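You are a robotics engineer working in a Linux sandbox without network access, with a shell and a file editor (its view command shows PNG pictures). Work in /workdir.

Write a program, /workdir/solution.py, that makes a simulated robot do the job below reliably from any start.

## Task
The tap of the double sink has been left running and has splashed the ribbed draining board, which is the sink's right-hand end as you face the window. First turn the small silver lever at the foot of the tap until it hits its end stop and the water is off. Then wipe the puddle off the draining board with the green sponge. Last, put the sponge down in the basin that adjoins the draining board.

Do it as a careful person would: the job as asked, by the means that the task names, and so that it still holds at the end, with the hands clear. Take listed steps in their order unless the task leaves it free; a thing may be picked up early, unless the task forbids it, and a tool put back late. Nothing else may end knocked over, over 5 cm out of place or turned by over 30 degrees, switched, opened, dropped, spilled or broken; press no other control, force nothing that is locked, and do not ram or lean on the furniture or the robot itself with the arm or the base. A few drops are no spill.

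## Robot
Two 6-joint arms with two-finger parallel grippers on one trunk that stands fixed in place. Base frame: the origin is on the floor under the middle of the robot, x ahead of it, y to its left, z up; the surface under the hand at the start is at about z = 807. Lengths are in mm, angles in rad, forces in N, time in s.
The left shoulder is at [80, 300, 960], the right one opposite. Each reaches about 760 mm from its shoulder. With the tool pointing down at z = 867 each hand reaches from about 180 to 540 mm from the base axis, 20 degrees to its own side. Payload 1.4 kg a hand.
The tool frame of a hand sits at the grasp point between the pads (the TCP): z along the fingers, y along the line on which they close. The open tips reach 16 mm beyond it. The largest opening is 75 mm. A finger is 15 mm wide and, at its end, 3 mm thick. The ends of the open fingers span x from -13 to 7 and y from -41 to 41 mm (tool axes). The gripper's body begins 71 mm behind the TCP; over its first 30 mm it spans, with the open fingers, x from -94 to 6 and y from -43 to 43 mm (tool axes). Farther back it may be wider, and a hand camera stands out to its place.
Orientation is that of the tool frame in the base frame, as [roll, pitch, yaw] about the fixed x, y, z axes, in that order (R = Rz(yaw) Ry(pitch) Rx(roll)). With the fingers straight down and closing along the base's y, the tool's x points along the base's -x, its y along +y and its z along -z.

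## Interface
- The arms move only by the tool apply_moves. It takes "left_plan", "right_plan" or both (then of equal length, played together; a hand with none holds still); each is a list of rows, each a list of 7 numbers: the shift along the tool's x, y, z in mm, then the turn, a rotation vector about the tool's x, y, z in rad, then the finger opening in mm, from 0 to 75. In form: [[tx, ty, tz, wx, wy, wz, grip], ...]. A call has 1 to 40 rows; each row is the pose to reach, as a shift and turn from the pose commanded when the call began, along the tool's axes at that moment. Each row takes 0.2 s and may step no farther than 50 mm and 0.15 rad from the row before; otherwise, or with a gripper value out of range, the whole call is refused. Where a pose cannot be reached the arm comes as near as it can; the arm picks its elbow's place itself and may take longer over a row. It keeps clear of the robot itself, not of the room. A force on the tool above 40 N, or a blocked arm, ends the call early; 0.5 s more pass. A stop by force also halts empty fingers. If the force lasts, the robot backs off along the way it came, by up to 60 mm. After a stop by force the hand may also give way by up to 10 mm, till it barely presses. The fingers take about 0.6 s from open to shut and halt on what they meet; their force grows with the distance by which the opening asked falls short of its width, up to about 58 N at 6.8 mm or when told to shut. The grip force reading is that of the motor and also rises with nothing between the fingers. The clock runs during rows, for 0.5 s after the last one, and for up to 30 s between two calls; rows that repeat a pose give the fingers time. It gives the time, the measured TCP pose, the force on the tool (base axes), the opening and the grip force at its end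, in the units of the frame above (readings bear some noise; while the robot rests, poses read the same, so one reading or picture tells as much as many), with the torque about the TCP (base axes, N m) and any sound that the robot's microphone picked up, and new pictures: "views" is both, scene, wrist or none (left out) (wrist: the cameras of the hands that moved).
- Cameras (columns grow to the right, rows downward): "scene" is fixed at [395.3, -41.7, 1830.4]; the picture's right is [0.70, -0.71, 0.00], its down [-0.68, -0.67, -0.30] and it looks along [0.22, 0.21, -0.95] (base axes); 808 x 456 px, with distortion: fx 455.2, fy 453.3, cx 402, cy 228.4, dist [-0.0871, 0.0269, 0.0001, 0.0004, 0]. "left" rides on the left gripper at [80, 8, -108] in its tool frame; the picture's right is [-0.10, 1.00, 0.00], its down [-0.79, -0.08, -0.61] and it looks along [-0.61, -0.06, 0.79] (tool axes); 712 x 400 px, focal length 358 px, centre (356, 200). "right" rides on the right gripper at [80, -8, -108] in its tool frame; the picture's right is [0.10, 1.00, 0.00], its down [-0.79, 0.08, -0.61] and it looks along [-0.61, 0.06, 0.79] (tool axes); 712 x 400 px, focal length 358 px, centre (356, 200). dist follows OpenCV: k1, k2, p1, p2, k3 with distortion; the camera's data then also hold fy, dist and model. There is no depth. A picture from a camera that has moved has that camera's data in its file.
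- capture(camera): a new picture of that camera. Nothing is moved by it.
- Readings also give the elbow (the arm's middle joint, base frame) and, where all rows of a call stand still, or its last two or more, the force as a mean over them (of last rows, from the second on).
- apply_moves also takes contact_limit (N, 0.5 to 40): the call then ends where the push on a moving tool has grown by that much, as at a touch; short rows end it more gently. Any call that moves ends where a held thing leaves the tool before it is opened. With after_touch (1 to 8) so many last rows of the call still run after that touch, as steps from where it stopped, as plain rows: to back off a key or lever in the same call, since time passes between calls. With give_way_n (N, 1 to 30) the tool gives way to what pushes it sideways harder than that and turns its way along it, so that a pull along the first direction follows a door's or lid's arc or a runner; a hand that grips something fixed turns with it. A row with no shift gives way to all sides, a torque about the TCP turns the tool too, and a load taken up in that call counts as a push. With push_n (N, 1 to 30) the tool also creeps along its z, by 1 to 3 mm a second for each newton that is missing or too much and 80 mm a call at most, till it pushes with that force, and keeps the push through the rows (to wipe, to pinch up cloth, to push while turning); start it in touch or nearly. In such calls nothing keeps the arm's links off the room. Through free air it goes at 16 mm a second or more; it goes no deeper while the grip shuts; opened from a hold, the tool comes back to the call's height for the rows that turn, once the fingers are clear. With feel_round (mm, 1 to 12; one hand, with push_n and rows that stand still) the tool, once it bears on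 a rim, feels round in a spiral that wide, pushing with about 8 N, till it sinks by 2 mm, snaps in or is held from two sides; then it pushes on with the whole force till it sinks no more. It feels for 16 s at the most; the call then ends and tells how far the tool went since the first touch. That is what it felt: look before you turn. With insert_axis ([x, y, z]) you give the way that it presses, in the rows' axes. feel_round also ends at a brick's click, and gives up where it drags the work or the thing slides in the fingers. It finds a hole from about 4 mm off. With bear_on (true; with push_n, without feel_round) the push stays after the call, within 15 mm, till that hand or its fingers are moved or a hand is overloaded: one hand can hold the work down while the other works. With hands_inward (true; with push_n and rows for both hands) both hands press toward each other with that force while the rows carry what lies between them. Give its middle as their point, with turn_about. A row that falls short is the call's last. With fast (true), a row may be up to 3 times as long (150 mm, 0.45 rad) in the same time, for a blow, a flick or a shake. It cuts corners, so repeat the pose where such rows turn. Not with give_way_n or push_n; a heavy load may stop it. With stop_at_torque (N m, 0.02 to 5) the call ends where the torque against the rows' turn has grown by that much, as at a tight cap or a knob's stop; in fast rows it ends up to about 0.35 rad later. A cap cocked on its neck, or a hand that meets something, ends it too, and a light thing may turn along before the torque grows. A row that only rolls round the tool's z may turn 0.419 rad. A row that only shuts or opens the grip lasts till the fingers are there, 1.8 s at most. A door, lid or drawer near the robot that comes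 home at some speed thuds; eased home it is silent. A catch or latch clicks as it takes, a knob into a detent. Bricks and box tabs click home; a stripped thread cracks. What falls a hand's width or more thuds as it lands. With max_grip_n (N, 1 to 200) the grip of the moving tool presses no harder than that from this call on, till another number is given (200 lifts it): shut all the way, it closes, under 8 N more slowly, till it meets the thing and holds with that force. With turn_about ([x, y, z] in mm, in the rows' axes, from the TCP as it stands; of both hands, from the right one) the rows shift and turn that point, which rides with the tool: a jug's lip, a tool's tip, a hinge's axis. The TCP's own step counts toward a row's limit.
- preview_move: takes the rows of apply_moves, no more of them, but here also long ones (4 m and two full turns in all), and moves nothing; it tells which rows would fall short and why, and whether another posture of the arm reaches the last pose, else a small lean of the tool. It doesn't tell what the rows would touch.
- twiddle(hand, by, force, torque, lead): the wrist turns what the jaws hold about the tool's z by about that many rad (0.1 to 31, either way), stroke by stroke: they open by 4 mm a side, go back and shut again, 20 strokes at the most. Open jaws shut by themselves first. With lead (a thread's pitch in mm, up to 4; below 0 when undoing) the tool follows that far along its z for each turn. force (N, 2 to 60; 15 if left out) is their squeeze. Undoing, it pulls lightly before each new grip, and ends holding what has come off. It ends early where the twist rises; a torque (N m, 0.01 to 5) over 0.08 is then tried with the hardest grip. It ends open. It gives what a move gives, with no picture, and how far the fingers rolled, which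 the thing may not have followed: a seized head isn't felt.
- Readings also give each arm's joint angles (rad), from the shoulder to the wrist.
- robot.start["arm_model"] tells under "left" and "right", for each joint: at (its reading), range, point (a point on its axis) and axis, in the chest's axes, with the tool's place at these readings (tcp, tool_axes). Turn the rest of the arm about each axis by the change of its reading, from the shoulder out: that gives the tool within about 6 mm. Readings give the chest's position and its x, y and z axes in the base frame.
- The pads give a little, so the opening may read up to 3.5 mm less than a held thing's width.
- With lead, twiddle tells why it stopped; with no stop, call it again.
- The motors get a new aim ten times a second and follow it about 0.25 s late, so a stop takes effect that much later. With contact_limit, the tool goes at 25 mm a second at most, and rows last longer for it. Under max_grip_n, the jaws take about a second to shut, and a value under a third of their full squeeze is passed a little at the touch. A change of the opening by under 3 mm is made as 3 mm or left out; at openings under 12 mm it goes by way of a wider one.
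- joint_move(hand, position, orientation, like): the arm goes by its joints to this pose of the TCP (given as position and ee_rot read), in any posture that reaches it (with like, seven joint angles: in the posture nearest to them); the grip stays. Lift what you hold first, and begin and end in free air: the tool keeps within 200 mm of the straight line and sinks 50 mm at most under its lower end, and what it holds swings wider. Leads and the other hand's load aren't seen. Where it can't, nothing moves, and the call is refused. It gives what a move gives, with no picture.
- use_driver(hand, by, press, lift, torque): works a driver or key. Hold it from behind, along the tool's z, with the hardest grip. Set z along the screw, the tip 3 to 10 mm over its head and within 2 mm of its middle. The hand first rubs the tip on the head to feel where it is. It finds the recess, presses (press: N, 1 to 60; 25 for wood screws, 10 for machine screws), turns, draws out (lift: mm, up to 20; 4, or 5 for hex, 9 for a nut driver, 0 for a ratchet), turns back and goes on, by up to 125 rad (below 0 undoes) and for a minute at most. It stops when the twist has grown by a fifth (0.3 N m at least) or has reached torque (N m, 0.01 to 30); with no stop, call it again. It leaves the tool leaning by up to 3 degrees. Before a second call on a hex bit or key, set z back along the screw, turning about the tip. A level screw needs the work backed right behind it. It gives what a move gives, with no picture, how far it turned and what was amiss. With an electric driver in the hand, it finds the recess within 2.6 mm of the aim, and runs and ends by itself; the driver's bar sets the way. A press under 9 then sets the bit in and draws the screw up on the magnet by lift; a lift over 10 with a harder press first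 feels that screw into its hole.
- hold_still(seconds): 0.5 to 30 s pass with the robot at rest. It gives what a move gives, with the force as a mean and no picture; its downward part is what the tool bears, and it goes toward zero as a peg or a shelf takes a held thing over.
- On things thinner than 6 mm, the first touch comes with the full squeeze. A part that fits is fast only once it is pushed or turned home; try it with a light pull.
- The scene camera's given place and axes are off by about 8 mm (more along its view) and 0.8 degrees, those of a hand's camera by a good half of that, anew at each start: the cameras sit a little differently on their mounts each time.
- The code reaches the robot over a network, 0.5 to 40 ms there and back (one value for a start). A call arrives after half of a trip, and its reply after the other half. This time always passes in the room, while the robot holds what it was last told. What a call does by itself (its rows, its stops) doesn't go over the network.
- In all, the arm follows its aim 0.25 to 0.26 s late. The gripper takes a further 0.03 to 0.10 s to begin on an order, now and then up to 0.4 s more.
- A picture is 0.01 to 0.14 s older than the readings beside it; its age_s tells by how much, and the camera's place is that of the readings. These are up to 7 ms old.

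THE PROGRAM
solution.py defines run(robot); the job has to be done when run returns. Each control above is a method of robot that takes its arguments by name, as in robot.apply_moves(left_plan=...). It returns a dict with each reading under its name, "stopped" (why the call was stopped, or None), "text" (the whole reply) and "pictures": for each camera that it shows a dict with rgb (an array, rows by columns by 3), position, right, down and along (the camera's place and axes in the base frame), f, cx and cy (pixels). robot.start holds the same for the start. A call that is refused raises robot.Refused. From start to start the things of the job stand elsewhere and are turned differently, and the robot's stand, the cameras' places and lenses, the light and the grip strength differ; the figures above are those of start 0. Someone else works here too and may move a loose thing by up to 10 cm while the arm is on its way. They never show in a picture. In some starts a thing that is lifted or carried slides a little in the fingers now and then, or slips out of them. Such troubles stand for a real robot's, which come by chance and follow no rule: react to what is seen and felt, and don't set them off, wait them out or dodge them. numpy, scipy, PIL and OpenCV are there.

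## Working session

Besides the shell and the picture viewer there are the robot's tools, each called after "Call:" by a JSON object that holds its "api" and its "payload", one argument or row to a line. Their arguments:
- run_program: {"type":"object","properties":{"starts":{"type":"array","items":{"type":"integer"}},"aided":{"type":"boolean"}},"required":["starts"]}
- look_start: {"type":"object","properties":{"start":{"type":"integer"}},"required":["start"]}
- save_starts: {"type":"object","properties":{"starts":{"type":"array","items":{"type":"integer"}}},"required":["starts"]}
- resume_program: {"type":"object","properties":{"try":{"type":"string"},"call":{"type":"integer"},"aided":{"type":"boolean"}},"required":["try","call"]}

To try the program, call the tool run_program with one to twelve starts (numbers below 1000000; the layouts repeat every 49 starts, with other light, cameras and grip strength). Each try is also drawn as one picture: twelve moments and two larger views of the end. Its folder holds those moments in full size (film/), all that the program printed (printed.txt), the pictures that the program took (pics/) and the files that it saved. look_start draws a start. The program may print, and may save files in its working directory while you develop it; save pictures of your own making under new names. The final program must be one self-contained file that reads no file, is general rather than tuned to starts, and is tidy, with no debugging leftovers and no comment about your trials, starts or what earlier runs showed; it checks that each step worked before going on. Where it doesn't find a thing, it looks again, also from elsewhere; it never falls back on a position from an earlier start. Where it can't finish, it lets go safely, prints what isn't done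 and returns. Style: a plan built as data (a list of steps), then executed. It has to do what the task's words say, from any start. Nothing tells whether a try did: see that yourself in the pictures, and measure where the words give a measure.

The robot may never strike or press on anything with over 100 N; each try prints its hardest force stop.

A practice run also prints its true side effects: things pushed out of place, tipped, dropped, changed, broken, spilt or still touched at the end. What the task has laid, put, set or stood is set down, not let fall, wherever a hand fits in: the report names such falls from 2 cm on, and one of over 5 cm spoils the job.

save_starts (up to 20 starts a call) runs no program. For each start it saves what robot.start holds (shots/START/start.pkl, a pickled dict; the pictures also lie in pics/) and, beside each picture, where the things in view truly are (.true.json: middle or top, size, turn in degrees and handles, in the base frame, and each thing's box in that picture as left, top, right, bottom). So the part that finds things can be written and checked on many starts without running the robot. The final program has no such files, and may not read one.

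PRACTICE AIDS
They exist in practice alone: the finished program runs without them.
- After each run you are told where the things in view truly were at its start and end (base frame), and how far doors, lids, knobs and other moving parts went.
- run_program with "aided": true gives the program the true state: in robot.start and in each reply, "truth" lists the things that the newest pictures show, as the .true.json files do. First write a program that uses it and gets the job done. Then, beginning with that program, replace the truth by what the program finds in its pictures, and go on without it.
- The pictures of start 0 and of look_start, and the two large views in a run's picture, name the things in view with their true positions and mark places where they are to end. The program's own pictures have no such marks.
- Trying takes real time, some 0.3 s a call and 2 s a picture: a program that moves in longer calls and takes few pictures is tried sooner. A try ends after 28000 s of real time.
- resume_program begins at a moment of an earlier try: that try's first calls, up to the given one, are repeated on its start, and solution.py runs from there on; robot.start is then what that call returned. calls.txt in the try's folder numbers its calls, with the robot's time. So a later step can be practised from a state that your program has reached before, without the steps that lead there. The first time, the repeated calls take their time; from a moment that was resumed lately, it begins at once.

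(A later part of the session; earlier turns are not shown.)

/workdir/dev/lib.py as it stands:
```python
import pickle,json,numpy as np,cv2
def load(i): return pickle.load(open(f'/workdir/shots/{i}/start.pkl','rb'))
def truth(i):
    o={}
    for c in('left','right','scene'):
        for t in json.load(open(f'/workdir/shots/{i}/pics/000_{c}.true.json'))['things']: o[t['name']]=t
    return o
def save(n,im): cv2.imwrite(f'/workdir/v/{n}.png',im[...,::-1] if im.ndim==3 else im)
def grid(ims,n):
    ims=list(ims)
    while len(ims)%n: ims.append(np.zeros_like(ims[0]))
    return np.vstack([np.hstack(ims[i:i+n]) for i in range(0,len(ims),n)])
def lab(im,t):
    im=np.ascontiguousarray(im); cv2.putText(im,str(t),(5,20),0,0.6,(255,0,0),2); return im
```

View /workdir/v/sc0.png

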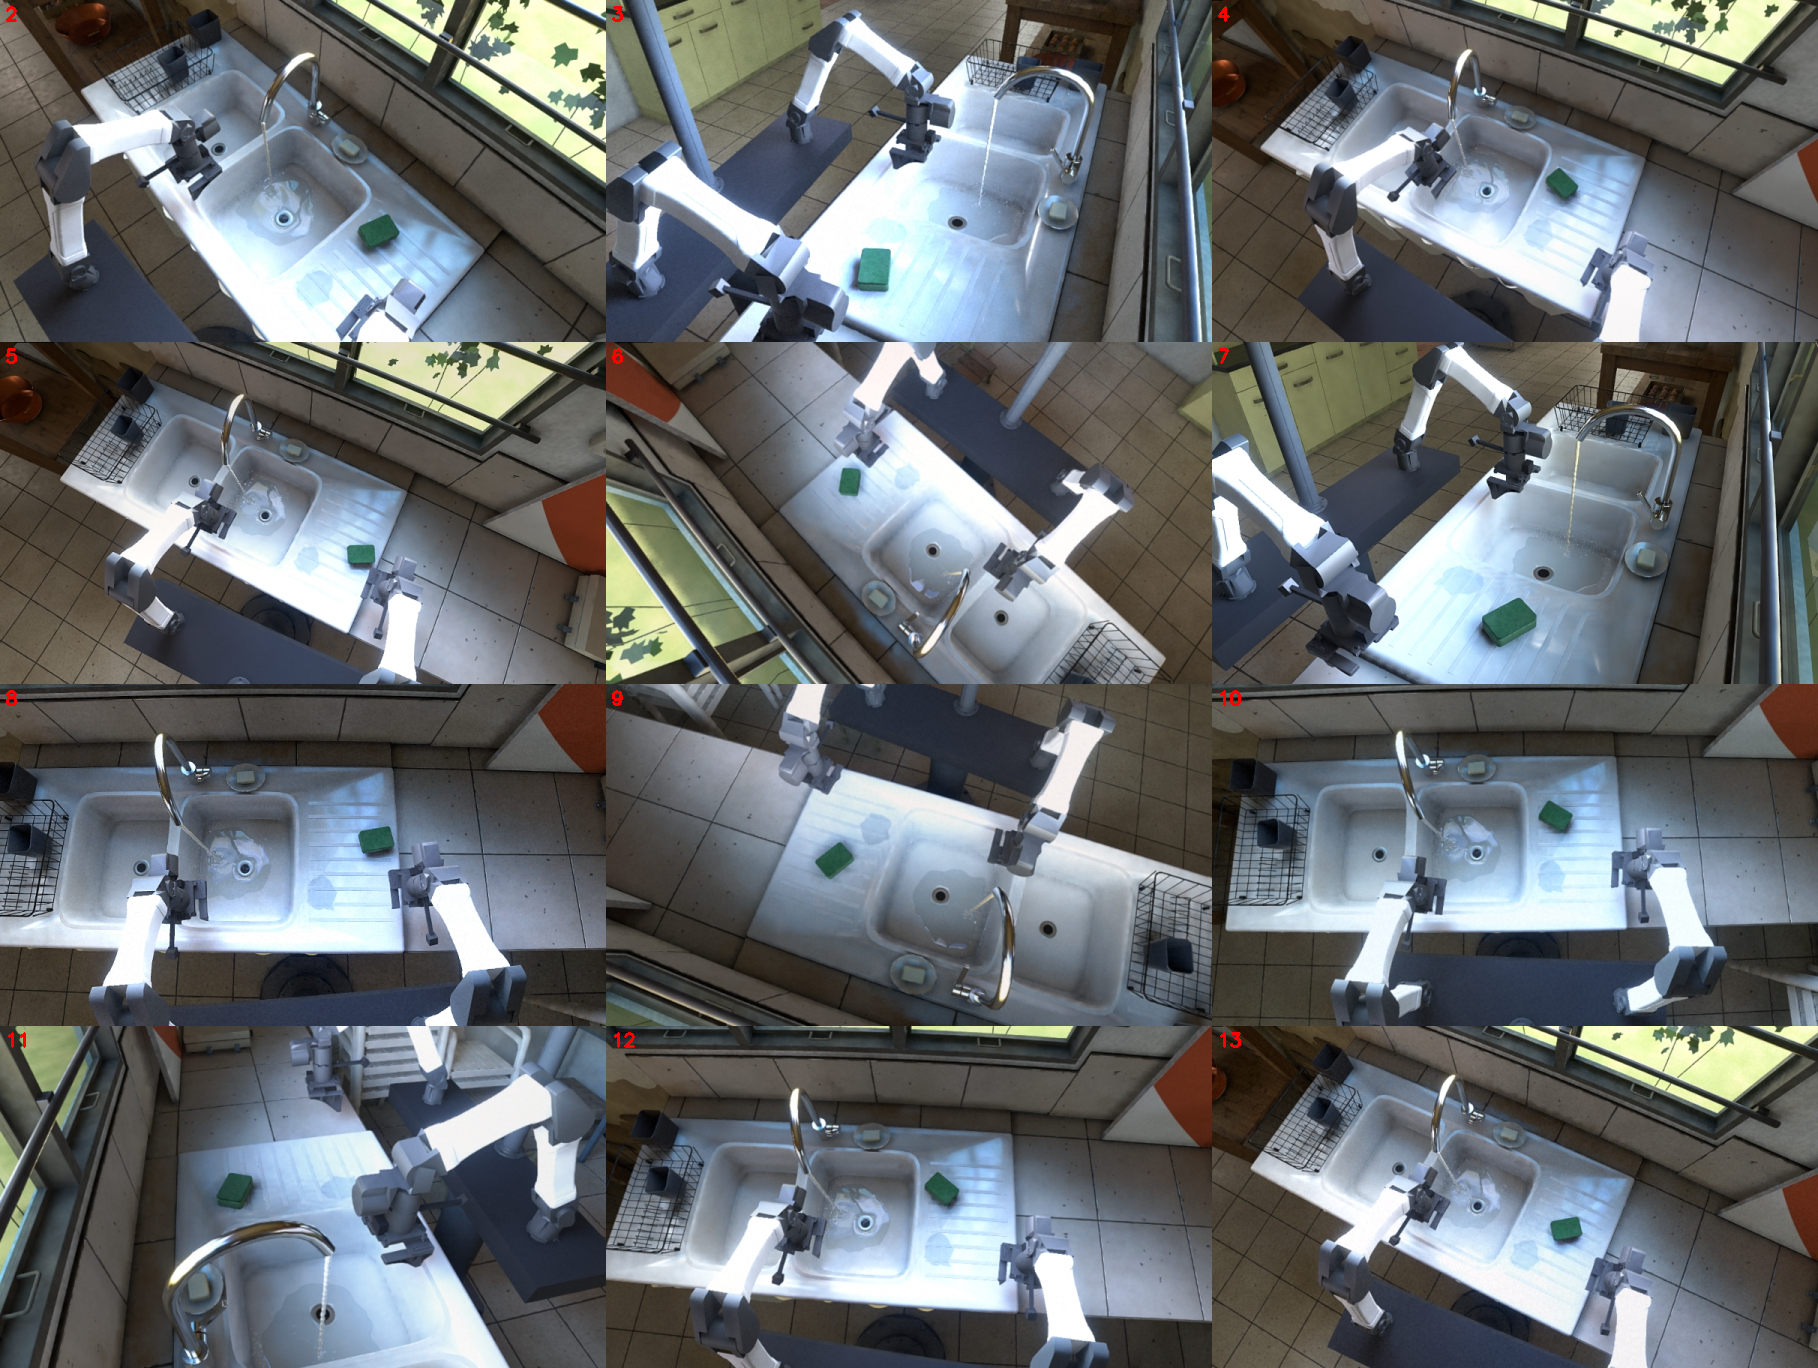

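View /workdir/v/sc1.png

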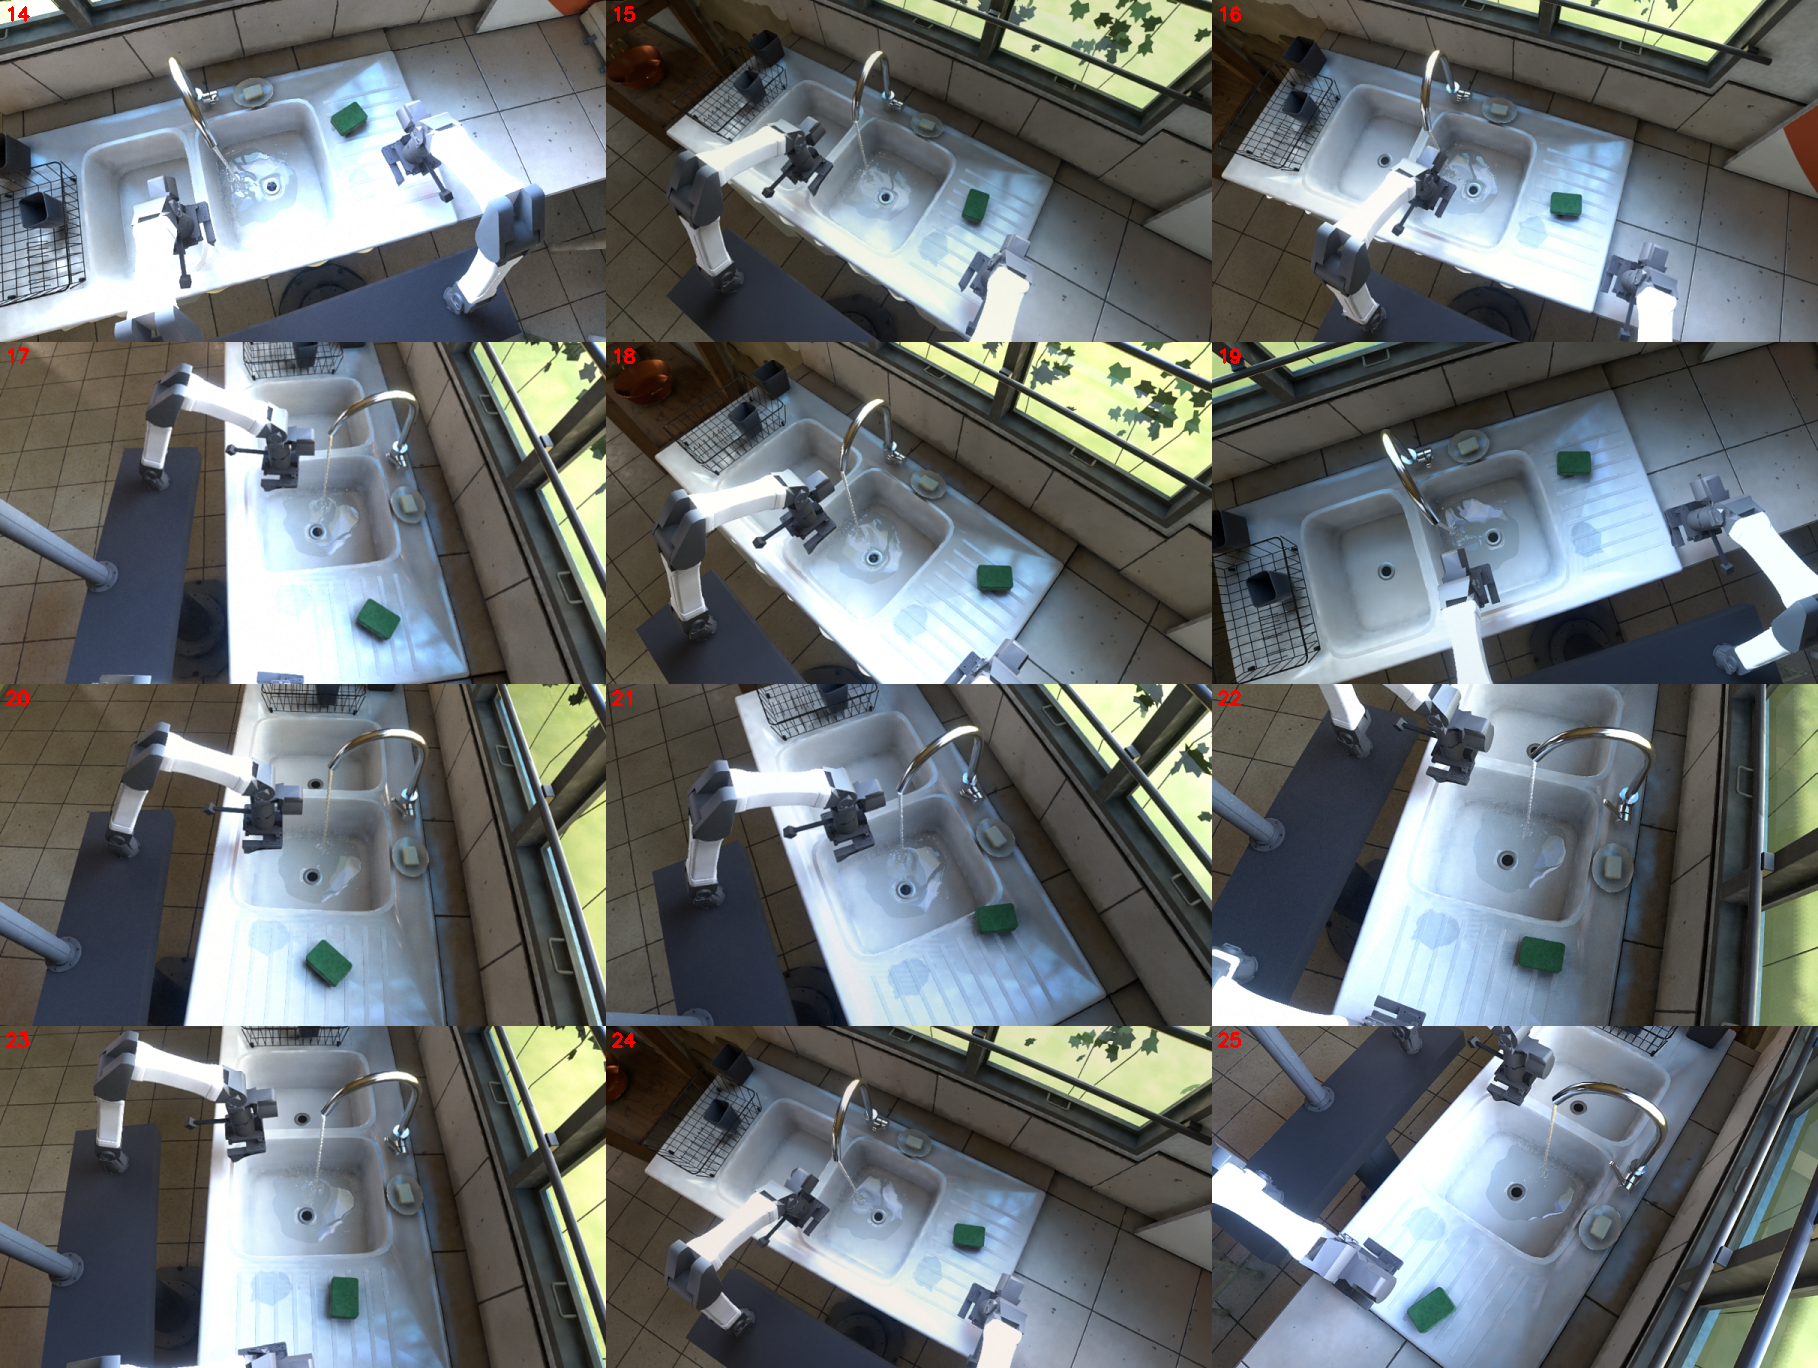

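```bash
cd /workdir/dev; cat >> lib.py <<'E'
def Rz(a): return np.array([[np.cos(a),-np.sin(a),0],[np.sin(a),np.cos(a),0],[0,0,1]])
def project(p,P):
    P=np.asarray(P,float); d=P-np.asarray(p['position'])
    z=d@np.asarray(p['along']); x=d@np.asarray(p['right'])/z; y=d@np.asarray(p['down'])/z
    if 'dist' in p:
        k1,k2,p1,p2,k3=p['dist']; r=x*x+y*y; g=1+k1*r+k2*r*r+k3*r**3
        x,y=x*g+2*p1*x*y+p2*(r+2*x*x),y*g+p1*(r+2*y*y)+2*p2*x*y
    return np.stack([p['f']*x+p['cx'],p.get('fy',p['f'])*y+p['cy']],-1)
def ray(p,uv):
    K=np.array([[p['f'],0,p['cx']],[0,p.get('fy',p['f']),p['cy']],[0,0,1]])
    x,y=cv2.undistortPoints(np.array([[uv]],float),K,np.array(p.get('dist',np.zeros(5)),float))[0,0]
    d=np.asarray(p['along'])+x*np.asarray(p['right'])+y*np.asarray(p['down']); return d/np.linalg.norm(d)
A0=None
def frame_t(t):
    s=np.array(t['right sink']['top']); pv=np.array(t['tap lever']['pivot']); d=pv-s
    yaw=np.arctan2(d[1],d[0])-np.arctan2(98,261.8)
    return s+[0,0,165],yaw
def frame(i): return frame_t(truth(i))
def rectify(p,o,yaw,z=0,xr=(-280,380),yr=(-560,760),s=2):
    xs=np.arange(xr[1],xr[0],-s); ys=np.arange(yr[1],yr[0],-s)
    X,Y=np.meshgrid(xs,ys,indexing='ij'); P=np.stack([X,Y,0*X+z],-1)@Rz(yaw).T+o
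    uv=project(p,P).astype(np.float32)
    return cv2.remap(p['rgb'],uv[...,0],uv[...,1],cv2.INTER_CUBIC)
E
python3 -c "
from lib import *
D=[];S=[]
for i in range(60):
    t=truth(i); s=np.array(t['right sink']['top']); y=np.radians(t['right sink']['yaw']+180)
    D.append((np.array(t['tap lever']['pivot'])-s)@Rz(y))
print(np.mean(D,0),np.std(D,0))
np.set_printoptions(precision=1,suppress=True)
for n,k in [('tap lever','pivot'),('tap lever','centre'),('tap lever','handles'),('swivel spout','pivot'),('swivel spout','centre'),('swivel spout','handles'),('soap dish','centre'),('soap bar','centre'),('sponge','centre')]:
    D=[]
    for i in range(60):
        t=truth(i); o,y=frame(i)
        if n in t: D.append((np.array(t[n][k]).reshape(3)-o)@Rz(y))
    print(n,k,np.mean(D,0),np.std(D,0),np.min(D,0),np.max(D,0))
F=np.array([[*frame(i)[0],np.degrees(frame(i)[1])] for i in range(60)]);print(F.min(0),F.max(0))
R=np.array([rectify(load(i)['pictures']['scene'],*frame(i),s=1) for i in range(60)])
save('med',np.median(R,0).astype(np.uint8))
save('boards',grid([lab(rectify(load(i)['pictures']['scene'],*frame(i),xr=(-260,260),yr=(-520,-120),s=2.2),i) for i in range(60)],10))
"
```

```text
[261.83989371  97.85826398 210.        ] [0.62503961 1.21362667 0.        ]
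tap lever pivot [261.8  98.   45. ] [0.4 0.1 0. ] [260.8  97.6  45. ] [262.6  98.3  45. ]
tap lever centre [249.4  95.5  59.7] [0.4 0.4 0.5] [248.4  94.8  59. ] [250.   96.3  60. ]
tap lever handles [213.5  95.  102.3] [0.4 0.3 0.5] [212.6  94.3 102. ] [214.6  95.7 103. ]
swivel spout pivot [261.7 148.   80. ] [0.4 0.3 0.2] [260.6 147.   79. ] [262.4 148.5  81. ]
swivel spout centre [179.7 130.4 250.4] [0.4 0.4 0.5] [179.1 129.7 250. ] [180.6 131.2 251. ]
swivel spout handles [151.7 124.8 314.9] [0.4 0.3 0.2] [150.8 124.  314. ] [152.7 125.4 315. ]
soap dish centre [261.9 -17.1   8. ] [0.4 0.4 0. ] [261.3 -17.7   8. ] [262.7 -16.2   8. ]
soap bar centre [261.9 -17.1  12.9] [0.5 0.4 0.3] [261.3 -17.7  12. ] [262.7 -16.2  13. ]
sponge centre [  59.5 -324.2   16.2] [60.5 61.4  0.4] [ -78.  -421.6   16. ] [ 165.9 -217.9   17. ]
[499.   60.  830.   -6.4] [603. 380. 850.   7.]
```

View /workdir/v/med.png

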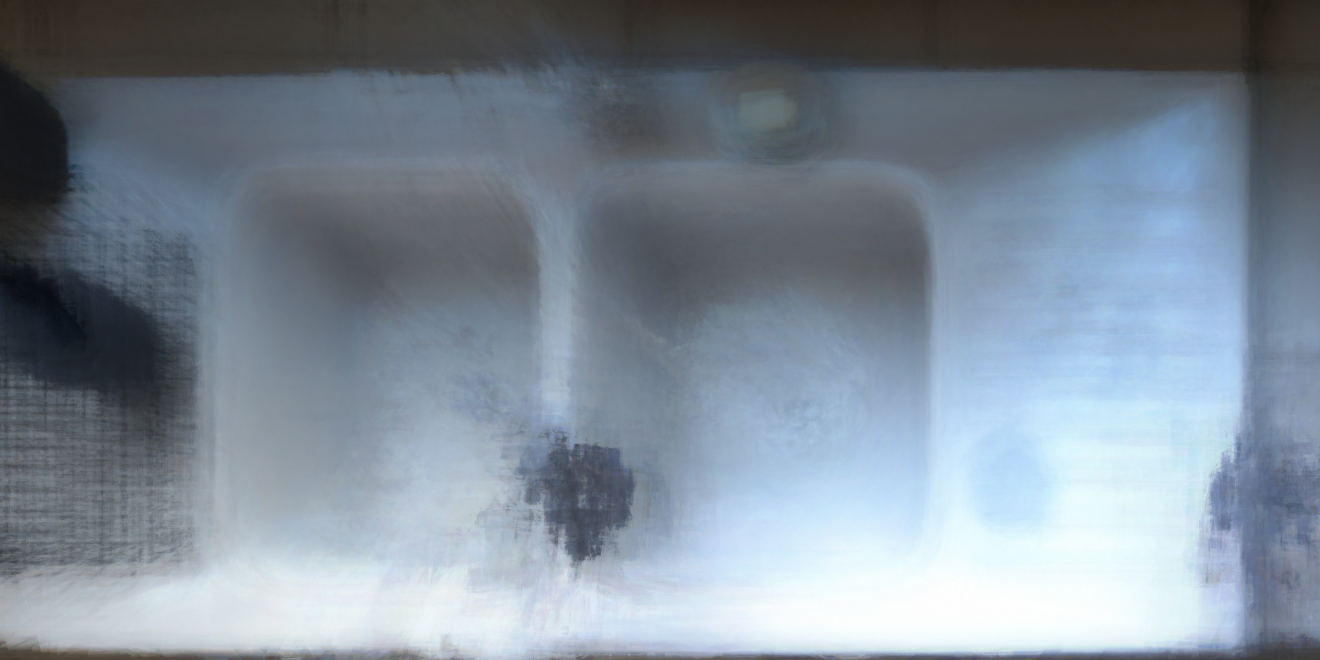

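View /workdir/v/boards.png

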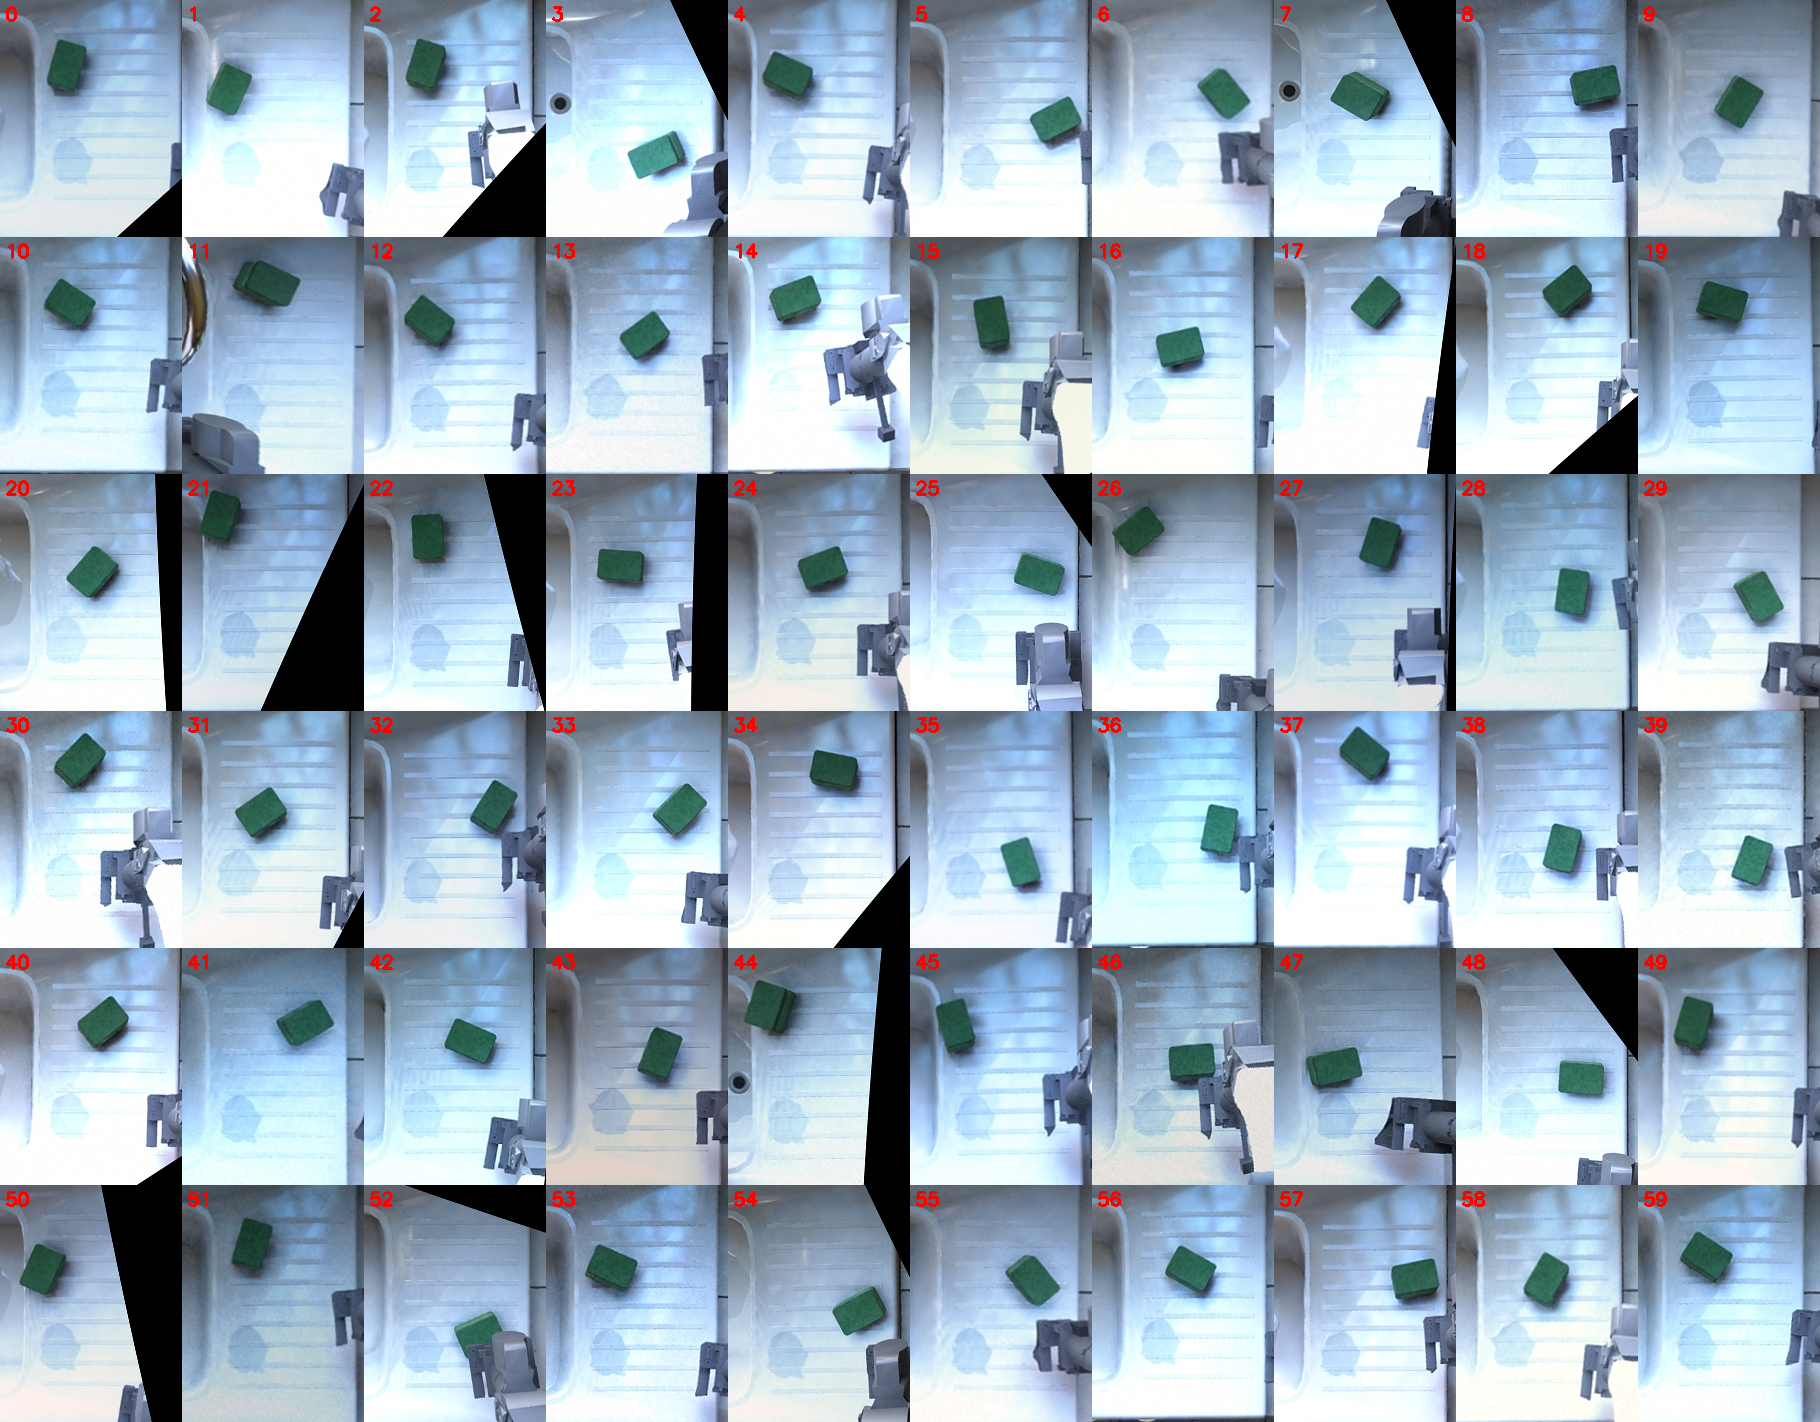

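```bash
cd /workdir/dev; cat > core0.py <<'E'
import numpy as np, cv2, pickle, json
from scipy.spatial.transform import Rotation as Rot
def Rz(a): return Rot.from_euler('z',a).as_matrix()
def Ry(a): return Rot.from_euler('y',a).as_matrix()
DOWN=np.diag([-1.,1,-1])
def aim(az,tilt,roll=0): return Rz(az)@Ry(-tilt)@DOWN@Rz(roll)
rad=np.radians
def ik(side,p,R):
    base=np.array([60,300 if side=='left' else -300,960.])
    W=p+R@[-44,0,-166.5]-base
    az=np.arctan2(W[1],W[0]); M=Rz(-az)@R
    z=M[:,2]; sw=np.arcsin(z[1]); pit=np.arctan2(z[0],z[2])
    d=np.array([np.sin(pit),np.cos(pit)])
    J=np.array([np.hypot(W[0],W[1])-20,W[2]])-74*d
    x0=np.array([d[1],0,-d[0]])
    roll=np.arctan2(np.cross(x0,M[:,0])@z,x0@M[:,0])
    r=np.hypot(*J); c=(r*r-264**2-252.1**2)/(2*264*252.1); b=np.arccos(np.clip(c,-1,1))
    q1=np.arctan2(J[0],J[1])-np.arctan2(252.1*np.sin(b),264+252.1*np.cos(b)); q3=b+.241
    return np.array([az,q1,q3,pit%(2*np.pi)-q1-q3,sw,roll]),r
class Arm:
    def __init__(s,robot,side):
        s.robot,s.side=robot,side; s.take(robot.start); s.cp,s.cR=s.p.copy(),s.R.copy(); s.grip=75.
    def take(s,r):
        s.r=r; s.p=np.array(r[s.side+'_position']); s.R=Rot.from_euler('xyz',r[s.side+'_ee_rot']).as_matrix(); s.f=np.array(r[s.side+'_contact_force']); s.open=r[s.side+'_opening']
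    def go(s,p=None,R=None,grip=None,step=25,hold=0,**kw):
        p=s.cp if p is None else np.array(p,float); R=s.cR if R is None else R
        if grip is not None: s.grip=grip
        t=s.cR.T@(p-s.cp); w=Rot.from_matrix(s.cR.T@R).as_rotvec()
        n=int(max(1,np.ceil(np.linalg.norm(t)/step),np.ceil(np.linalg.norm(w)/.1)))
        rows=[[*(t*k/n),*(w*k/n),s.grip] for k in list(range(1,n+1))+[n]*hold]
        r=s.robot.apply_moves(**{s.side+'_plan':[[float(v) for v in x] for x in rows]},**kw); s.take(r); s.cp,s.cR=p,R
        print(s.side,'cmd',p.round(1),'err',(s.p-p).round(1),'rerr',np.degrees(Rot.from_matrix(s.R@R.T).as_rotvec()).round(1),'f',s.f,'open',s.open,r[s.side+'_grip_force'],'stop',r['stopped'],'q',r[s.side+'_joint angles'],'ik',ik(s.side,s.p,s.R)[0].round(3),round(ik(s.side,p,R)[1]))
        return r
def frame_t(tr):
    t={x['name']:x for x in (tr['things'] if isinstance(tr,dict) else tr)}
    s=np.array(t['right sink']['top']); pv=np.array(t['tap lever']['pivot']); d=pv-s
    return s+[0,0,165],np.arctan2(d[1],d[0])-np.arctan2(98,261.8),t
E
cat core0.py - > ../solution.py <<'E'
def run(robot):
    print(robot.start['truth'])
    o,yaw,t=frame_t(robot.start['truth']); S=lambda *v:o+Rz(yaw)@v
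    L=Arm(robot,'left'); R=Arm(robot,'right')
    L.go(S(-100,40,130),aim(yaw,rad(30)),views='wrist')
    r=L.go(S(-20,30,130),aim(yaw,rad(45)),views='both'); print(r['text']); print(r.keys()); print(r['truth'])
    L.go(S(60,-10,130),aim(yaw+.3,rad(55)),views='wrist')
    L.go(S(150,10,120),aim(yaw+.4,rad(65)),views='both')
    L.go(grip=0,views='wrist')
    L.go(S(-100,40,130),aim(yaw,rad(30)))
    R.go(S(-100,-330,200),aim(yaw,rad(0)),views='wrist')
    R.go(S(-160,-300,150),aim(yaw,rad(-10)),views='wrist')
    c=np.array(t['sponge']['centre'])
    R.go(c+[-20,0,70],aim(yaw-.25,rad(55)),views='both')
E
```

```text
(no output)
```

Call:
{"api": "run_program", "payload": {
  "starts": [0],
  "aided": true
}}

```text
start 0: the program ran to its end; ended at 16 s after 9 calls; force stops 0; side effects: sponge was laid on the spill, not wiped over it; picture: runs/005_start0/film.png
truly, at the start (base frame, mm): tap lever middle [792.0, 312.0, 897.0], turned to 50.0 degrees (shut 0.0, open 50.0); sponge middle [653.0, -34.0, 853.0]; right sink top [546.0, 208.0, 672.0], turned -178.0 degrees; swivel spout middle [721.0, 345.0, 1087.0], turned to 0.0 degrees (shut -50.0, open 30.0); soap bar middle [808.0, 200.0, 850.0], turned -173.0 degrees; soap dish middle [808.0, 200.0, 845.0], turned -178.0 degrees
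truly, at the end (base frame, mm): tap lever middle [792.0, 312.0, 897.0], turned to 50.0 degrees (shut 0.0, open 50.0); sponge middle [653.0, -34.0, 853.0]; right sink top [546.0, 208.0, 672.0], turned -178.0 degrees; swivel spout middle [721.0, 345.0, 1087.0], turned to 0.0 degrees (shut -50.0, open 30.0); soap bar middle [808.0, 200.0, 850.0], turned -173.0 degrees; soap dish middle [808.0, 200.0, 845.0], turned -178.0 degrees
truly, parts that move: tap lever turns from 0 (shut) to 50 (open) degrees: 50 at the start, 50 to 50 on the way, 50 at the end; swivel spout turns from -50 (shut) to 30 (open) degrees: 0 at the start, 0 to 0 on the way, 0 at the end
ruth', 'pictures'])
[{'name': 'tap lever', 'centre': [792.0, 312.0, 897.0], 'handles': [[756.0, 310.0, 939.0]], 'moves': 'turns', 'axis': [-0.03, 1.0, 0.0], 'pivot': [804.0, 315.0, 882.0], 'now': 50.0, 'shut_open': [0.0, 50.0]}, {'name': 'sponge', 'centre': [653.0, -34.0, 853.0], 'corners': [[690.0, -74.0, 866.0], [704.0, -16.0, 840.0], [617.0, 6.0, 840.0], [603.0, -52.0, 854.0]], 'top_z': 869.0}, {'name': 'right sink', 'top': [546.0, 208.0, 672.0], 'size': [350.0, 295.0], 'yaw': -178.0}, {'name': 'swivel spout', 'centre': [721.0, 345.0, 1087.0], 'handles': [[694.0, 338.0, 1152.0]], 'moves': 'turns', 'axis': [0.0, 0.0, 1.0], 'pivot': [803.0, 365.0, 917.0], 'now': 0.0, 'shut_open': [-50.0, 30.0]}, {'name': 'soap bar', 'centre': [808.0, 200.0, 850.0], 'size': [40.0, 60.0, 18.0], 'yaw': -173.0, 'tilt': 0, 'foot_top_z': [841.0, 859.0]}, {'name': 'soap dish', 'centre': [808.0, 200.0, 845.0], 'size': [100.0, 122.0, 16.0], 'yaw': -178.0, 'tilt': 0, 'foot_top_z': [837.0, 853.0]}]
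left cmd [606.3 200.1 967. ] err [-1.1  0.3  2.8] rerr [-0.3 -0.3 -0.4] f [-9.7  5.1 -2.9] open 74.9 0.0 stop None q [0.298, 0.532, 0.0, 1.431, 0.316, 2.07, 0.396] ik [-0.297  0.533  1.432  0.314  0.498 -0.396] 429
left cmd [695.6 223.2 957. ] err [-3.9 -3.   3.4] rerr [-0.4  0.2 -0.5] f [-10.6   2.7  -0.9] open 74.9 0.1 stop None q [0.257, 0.831, 0.0, 1.093, 0.194, 2.175, 0.339] ik [-0.256  0.831  1.093  0.193  0.604 -0.338] 472
left cmd [695.6 223.2 957. ] err [-2.5 -3.1  5. ] rerr [-0.3 -0.3 -0.4] f [-2.9  0.1  1.3] open 0.0 40.5 stop None q [0.257, 0.833, 0.0, 1.089, 0.188, 2.178, 0.337] ik [-0.256  0.833  1.088  0.188  0.607 -0.337] 472
left cmd [444.7 244.5 967. ] err [ 3.  -2.6 -0.4] rerr [ 0.3 -0.2 -0. ] f [ 3.7 -1.9  1.1] open 0.0 41.1 stop None q [0.175, 0.15, 0.0, 1.758, 0.717, 1.679, 0.178] ik [-0.175  0.151  1.756  0.718  0.109 -0.179] 373
right cmd [ 457.6 -125.3 1037. ] err [-25.1 -70.5 -57.3] rerr [-0.1 -0.2 -0.7] f [-5.9 -2.  -2.5] open 74.9 0.0 stop None q [0.248, 0.66, 0.0, 0.948, 1.531, 1.573, 0.225] ik [ 0.248  0.662  0.942  1.535 -0.002  0.226] 555
right cmd [396.6 -97.4 987. ] err [-23.5 -68.9 -62.2] rerr [-0.4  0.3 -0.5] f [2.7 1.2 0.7] open 74.9 0.0 stop None q [0.34, 0.609, 0.0, 1.292, 1.414, 1.522, 0.311] ik [0.34  0.61  1.292 1.413 0.049 0.311] 517
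right cmd [633. -34. 923.] err [-24.7 -72.6 -56.1] rerr [ 0.3  0.5 -1.1] f [-9.6 -5.1  0.5] open 74.9 0.1 stop None q [0.459, 0.78, 0.0, 1.431, 0.105, 2.117, 0.452] ik [ 0.46   0.78   1.43   0.107 -0.546  0.452] 497
```

```bash
cd /workdir; ls runs/005_start0 runs/005_start0/pics runs/005_start0/film; sed -n 2,32p runs/005_start0/printed.txt | cut -c1-400; cat runs/005_start0/calls.txt | cut -c1-200; cd dev; cat > mos.py <<'E'
import sys,glob
from lib import *
fs=[f for a in sys.argv[3:] for f in sorted(glob.glob('/workdir/runs/'+a))]
n=int(sys.argv[2]); w=min(712,1800//n)
save(sys.argv[1],grid([lab(cv2.resize(cv2.imread(f)[...,::-1],(w,w*400//712),interpolation=cv2.INTER_AREA),f.split('/')[3].split('_')[-1]+' '+f.split('/')[-1][:-4]) for f in fs],n))
E
python3 mos.py a 2 '005*/pics/00[1-9]_left.png' '005*/pics/00[1-9]_right.png'
```

```text
runs/005_start0:
calls.txt
film
film.png
pics
printed.txt
solution.py

runs/005_start0/film:
00_0s.png
01_0s.png
02_3s.png
03_3s.png
04_6s.png
05_6s.png
06_12s.png
07_12s.png
08_16s.png
09_16s.png
10_16s.png
11_16s.png

runs/005_start0/pics:
000_left.json
000_left.png
000_right.json
000_right.png
000_scene.json
000_scene.png
001_left.json
001_left.png
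002_left.json
002_left.png
002_scene.json
002_scene.png
003_left.json
003_left.png
004_left.json
004_left.png
004_scene.json
004_scene.png
005_left.json
005_left.png
007_right.json
007_right.png
009_right.json
009_right.png
010_right.json
010_right.png
010_scene.json
010_scene.png
left cmd [444.7 244.5 967. ] err [-0.8  1.2 -2.9] rerr [-0.2  0.7 -0.3] f [4.7 0.2 2.4] open 74.9 0.0 stop None q [0.161, 0.147, 0.0, 1.766, 0.724, 1.662, 0.168] ik [-0.16   0.147  1.766  0.725  0.09  -0.168] 373
left cmd [525.  237.3 967. ] err [-2.7  1.9  2. ] rerr [-0.5  0.3 -0. ] f [-7.4  1.2 -1.9] open 74.9 0.1 stop None q [0.164, 0.239, 0.0, 1.754, 0.38, 1.705, 0.148] ik [-0.164  0.238  1.754  0.38   0.133 -0.149] 376
clock: 3.1
left_position: [522.3, 239.2, 969.0]
left_ee_rot: [-3.129, 0.779, -3.098]
left_contact_force: [-7.4, 1.2, -1.9]
left_torque: [-0.05, 0.03, 0.03]
left_opening: 74.9
left_grip_force: 0.1
left_joint angles: [0.164, 0.239, 0.0, 1.754, 0.38, 1.705, 0.148]
left_elbow: [141.1, 285.9, 1216.8]
right_position: [394.8, -302.9, 884.5]
right_ee_rot: [-3.136, -0.009, 3.14]
right_contact_force: [0.4, -1.0, 0.3]
right_torque: [0.02, 0.03, 0.01]
right_opening: 74.9
right_grip_force: 0.3
right_joint angles: [-0.005, 0.466, 0.0, 1.632, 1.052, 1.576, -0.003]
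right_elbow: [199.1, -301.0, 1196.0]
left joints allow a turn about the tool's z of: [2.269, -1.92]
chest position: [0.1, 0.1, 960.0]
chest axes: [[1.0, 0.0, 0.0], [0.0, 1.0, 0.0], [0.0, 0.0, 1.0]]
dict_keys(['stopped', 'text', 'clock', 'left_position', 'left_ee_rot', 'left_contact_force', 'left_torque', 'left_opening', 'left_grip_force', 'left_joint angles', 'left_elbow', 'right_position', 'right_ee_rot', 'right_contact_force', 'right_torque', 'right_opening', 'right_grip_force', 'right_joint angles', 'right_elbow', "left joints allow a turn about the tool's z of", 'chest position', 'chest 
[{'name': 'tap lever', 'centre': [792.0, 312.0, 897.0], 'handles': [[756.0, 310.0, 939.0]], 'moves': 'turns', 'axis': [-0.03, 1.0, 0.0], 'pivot': [804.0, 315.0, 882.0], 'now': 50.0, 'shut_open': [0.0, 50.0]}, {'name': 'sponge', 'centre': [653.0, -34.0, 853.0], 'corners': [[690.0, -74.0, 866.0], [704.0, -16.0, 840.0], [617.0, 6.0, 840.0], [603.0, -52.0, 854.0]], 'top_z': 869.0}, {'name': 'right sin
left cmd [606.3 200.1 967. ] err [-1.1  0.3  2.8] rerr [-0.3 -0.3 -0.4] f [-9.7  5.1 -2.9] open 74.9 0.0 stop None q [0.298, 0.532, 0.0, 1.431, 0.316, 2.07, 0.396] ik [-0.297  0.533  1.432  0.314  0.498 -0.396] 429
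left cmd [695.6 223.2 957. ] err [-3.9 -3.   3.4] rerr [-0.4  0.2 -0.5] f [-10.6   2.7  -0.9] open 74.9 0.1 stop None q [0.257, 0.831, 0.0, 1.093, 0.194, 2.175, 0.339] ik [-0.256  0.831  1.093  0.193  0.604 -0.338] 472
left cmd [695.6 223.2 957. ] err [-2.5 -3.1  5. ] rerr [-0.3 -0.3 -0.4] f [-2.9  0.1  1.3] open 0.0 40.5 stop None q [0.257, 0.833, 0.0, 1.089, 0.188, 2.178, 0.337] ik [-0.256  0.833  1.088  0.188  0.607 -0.337] 472
left cmd [444.7 244.5 967. ] err [ 3.  -2.6 -0.4] rerr [ 0.3 -0.2 -0. ] f [ 3.7 -1.9  1.1] open 0.0 41.1 stop None q [0.175, 0.15, 0.0, 1.758, 0.717, 1.679, 0.178] ik [-0.175  0.151  1.756  0.718  0.109 -0.179] 373
right cmd [ 457.6 -125.3 1037. ] err [-25.1 -70.5 -57.3] rerr [-0.1 -0.2 -0.7] f [-5.9 -2.  -2.5] open 74.9 0.0 stop None q [0.248, 0.66, 0.0, 0.948, 1.531, 1.573, 0.225] ik [ 0.248  0.662  0.942  1.535 -0.002  0.226] 555
right cmd [396.6 -97.4 987. ] err [-23.5 -68.9 -62.2] rerr [-0.4  0.3 -0.5] f [2.7 1.2 0.7] open 74.9 0.0 stop None q [0.34, 0.609, 0.0, 1.292, 1.414, 1.522, 0.311] ik [0.34  0.61  1.292 1.413 0.049 0.311] 517
right cmd [633. -34. 923.] err [-24.7 -72.6 -56.1] rerr [ 0.3  0.5 -1.1] f [-9.6 -5.1  0.5] open 74.9 0.1 stop None q [0.459, 0.78, 0.0, 1.431, 0.105, 2.117, 0.452] ik [ 0.46   0.78   1.43   0.107 -0.546  0.452] 497
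1 1.8 s apply_moves
2 3.1 s apply_moves
3 4.6 s apply_moves
4 5.9 s apply_moves
5 7.1 s apply_moves
6 9.8 s apply_moves
7 11.7 s apply_moves
8 13.1 s apply_moves
9 16.0 s apply_moves
```

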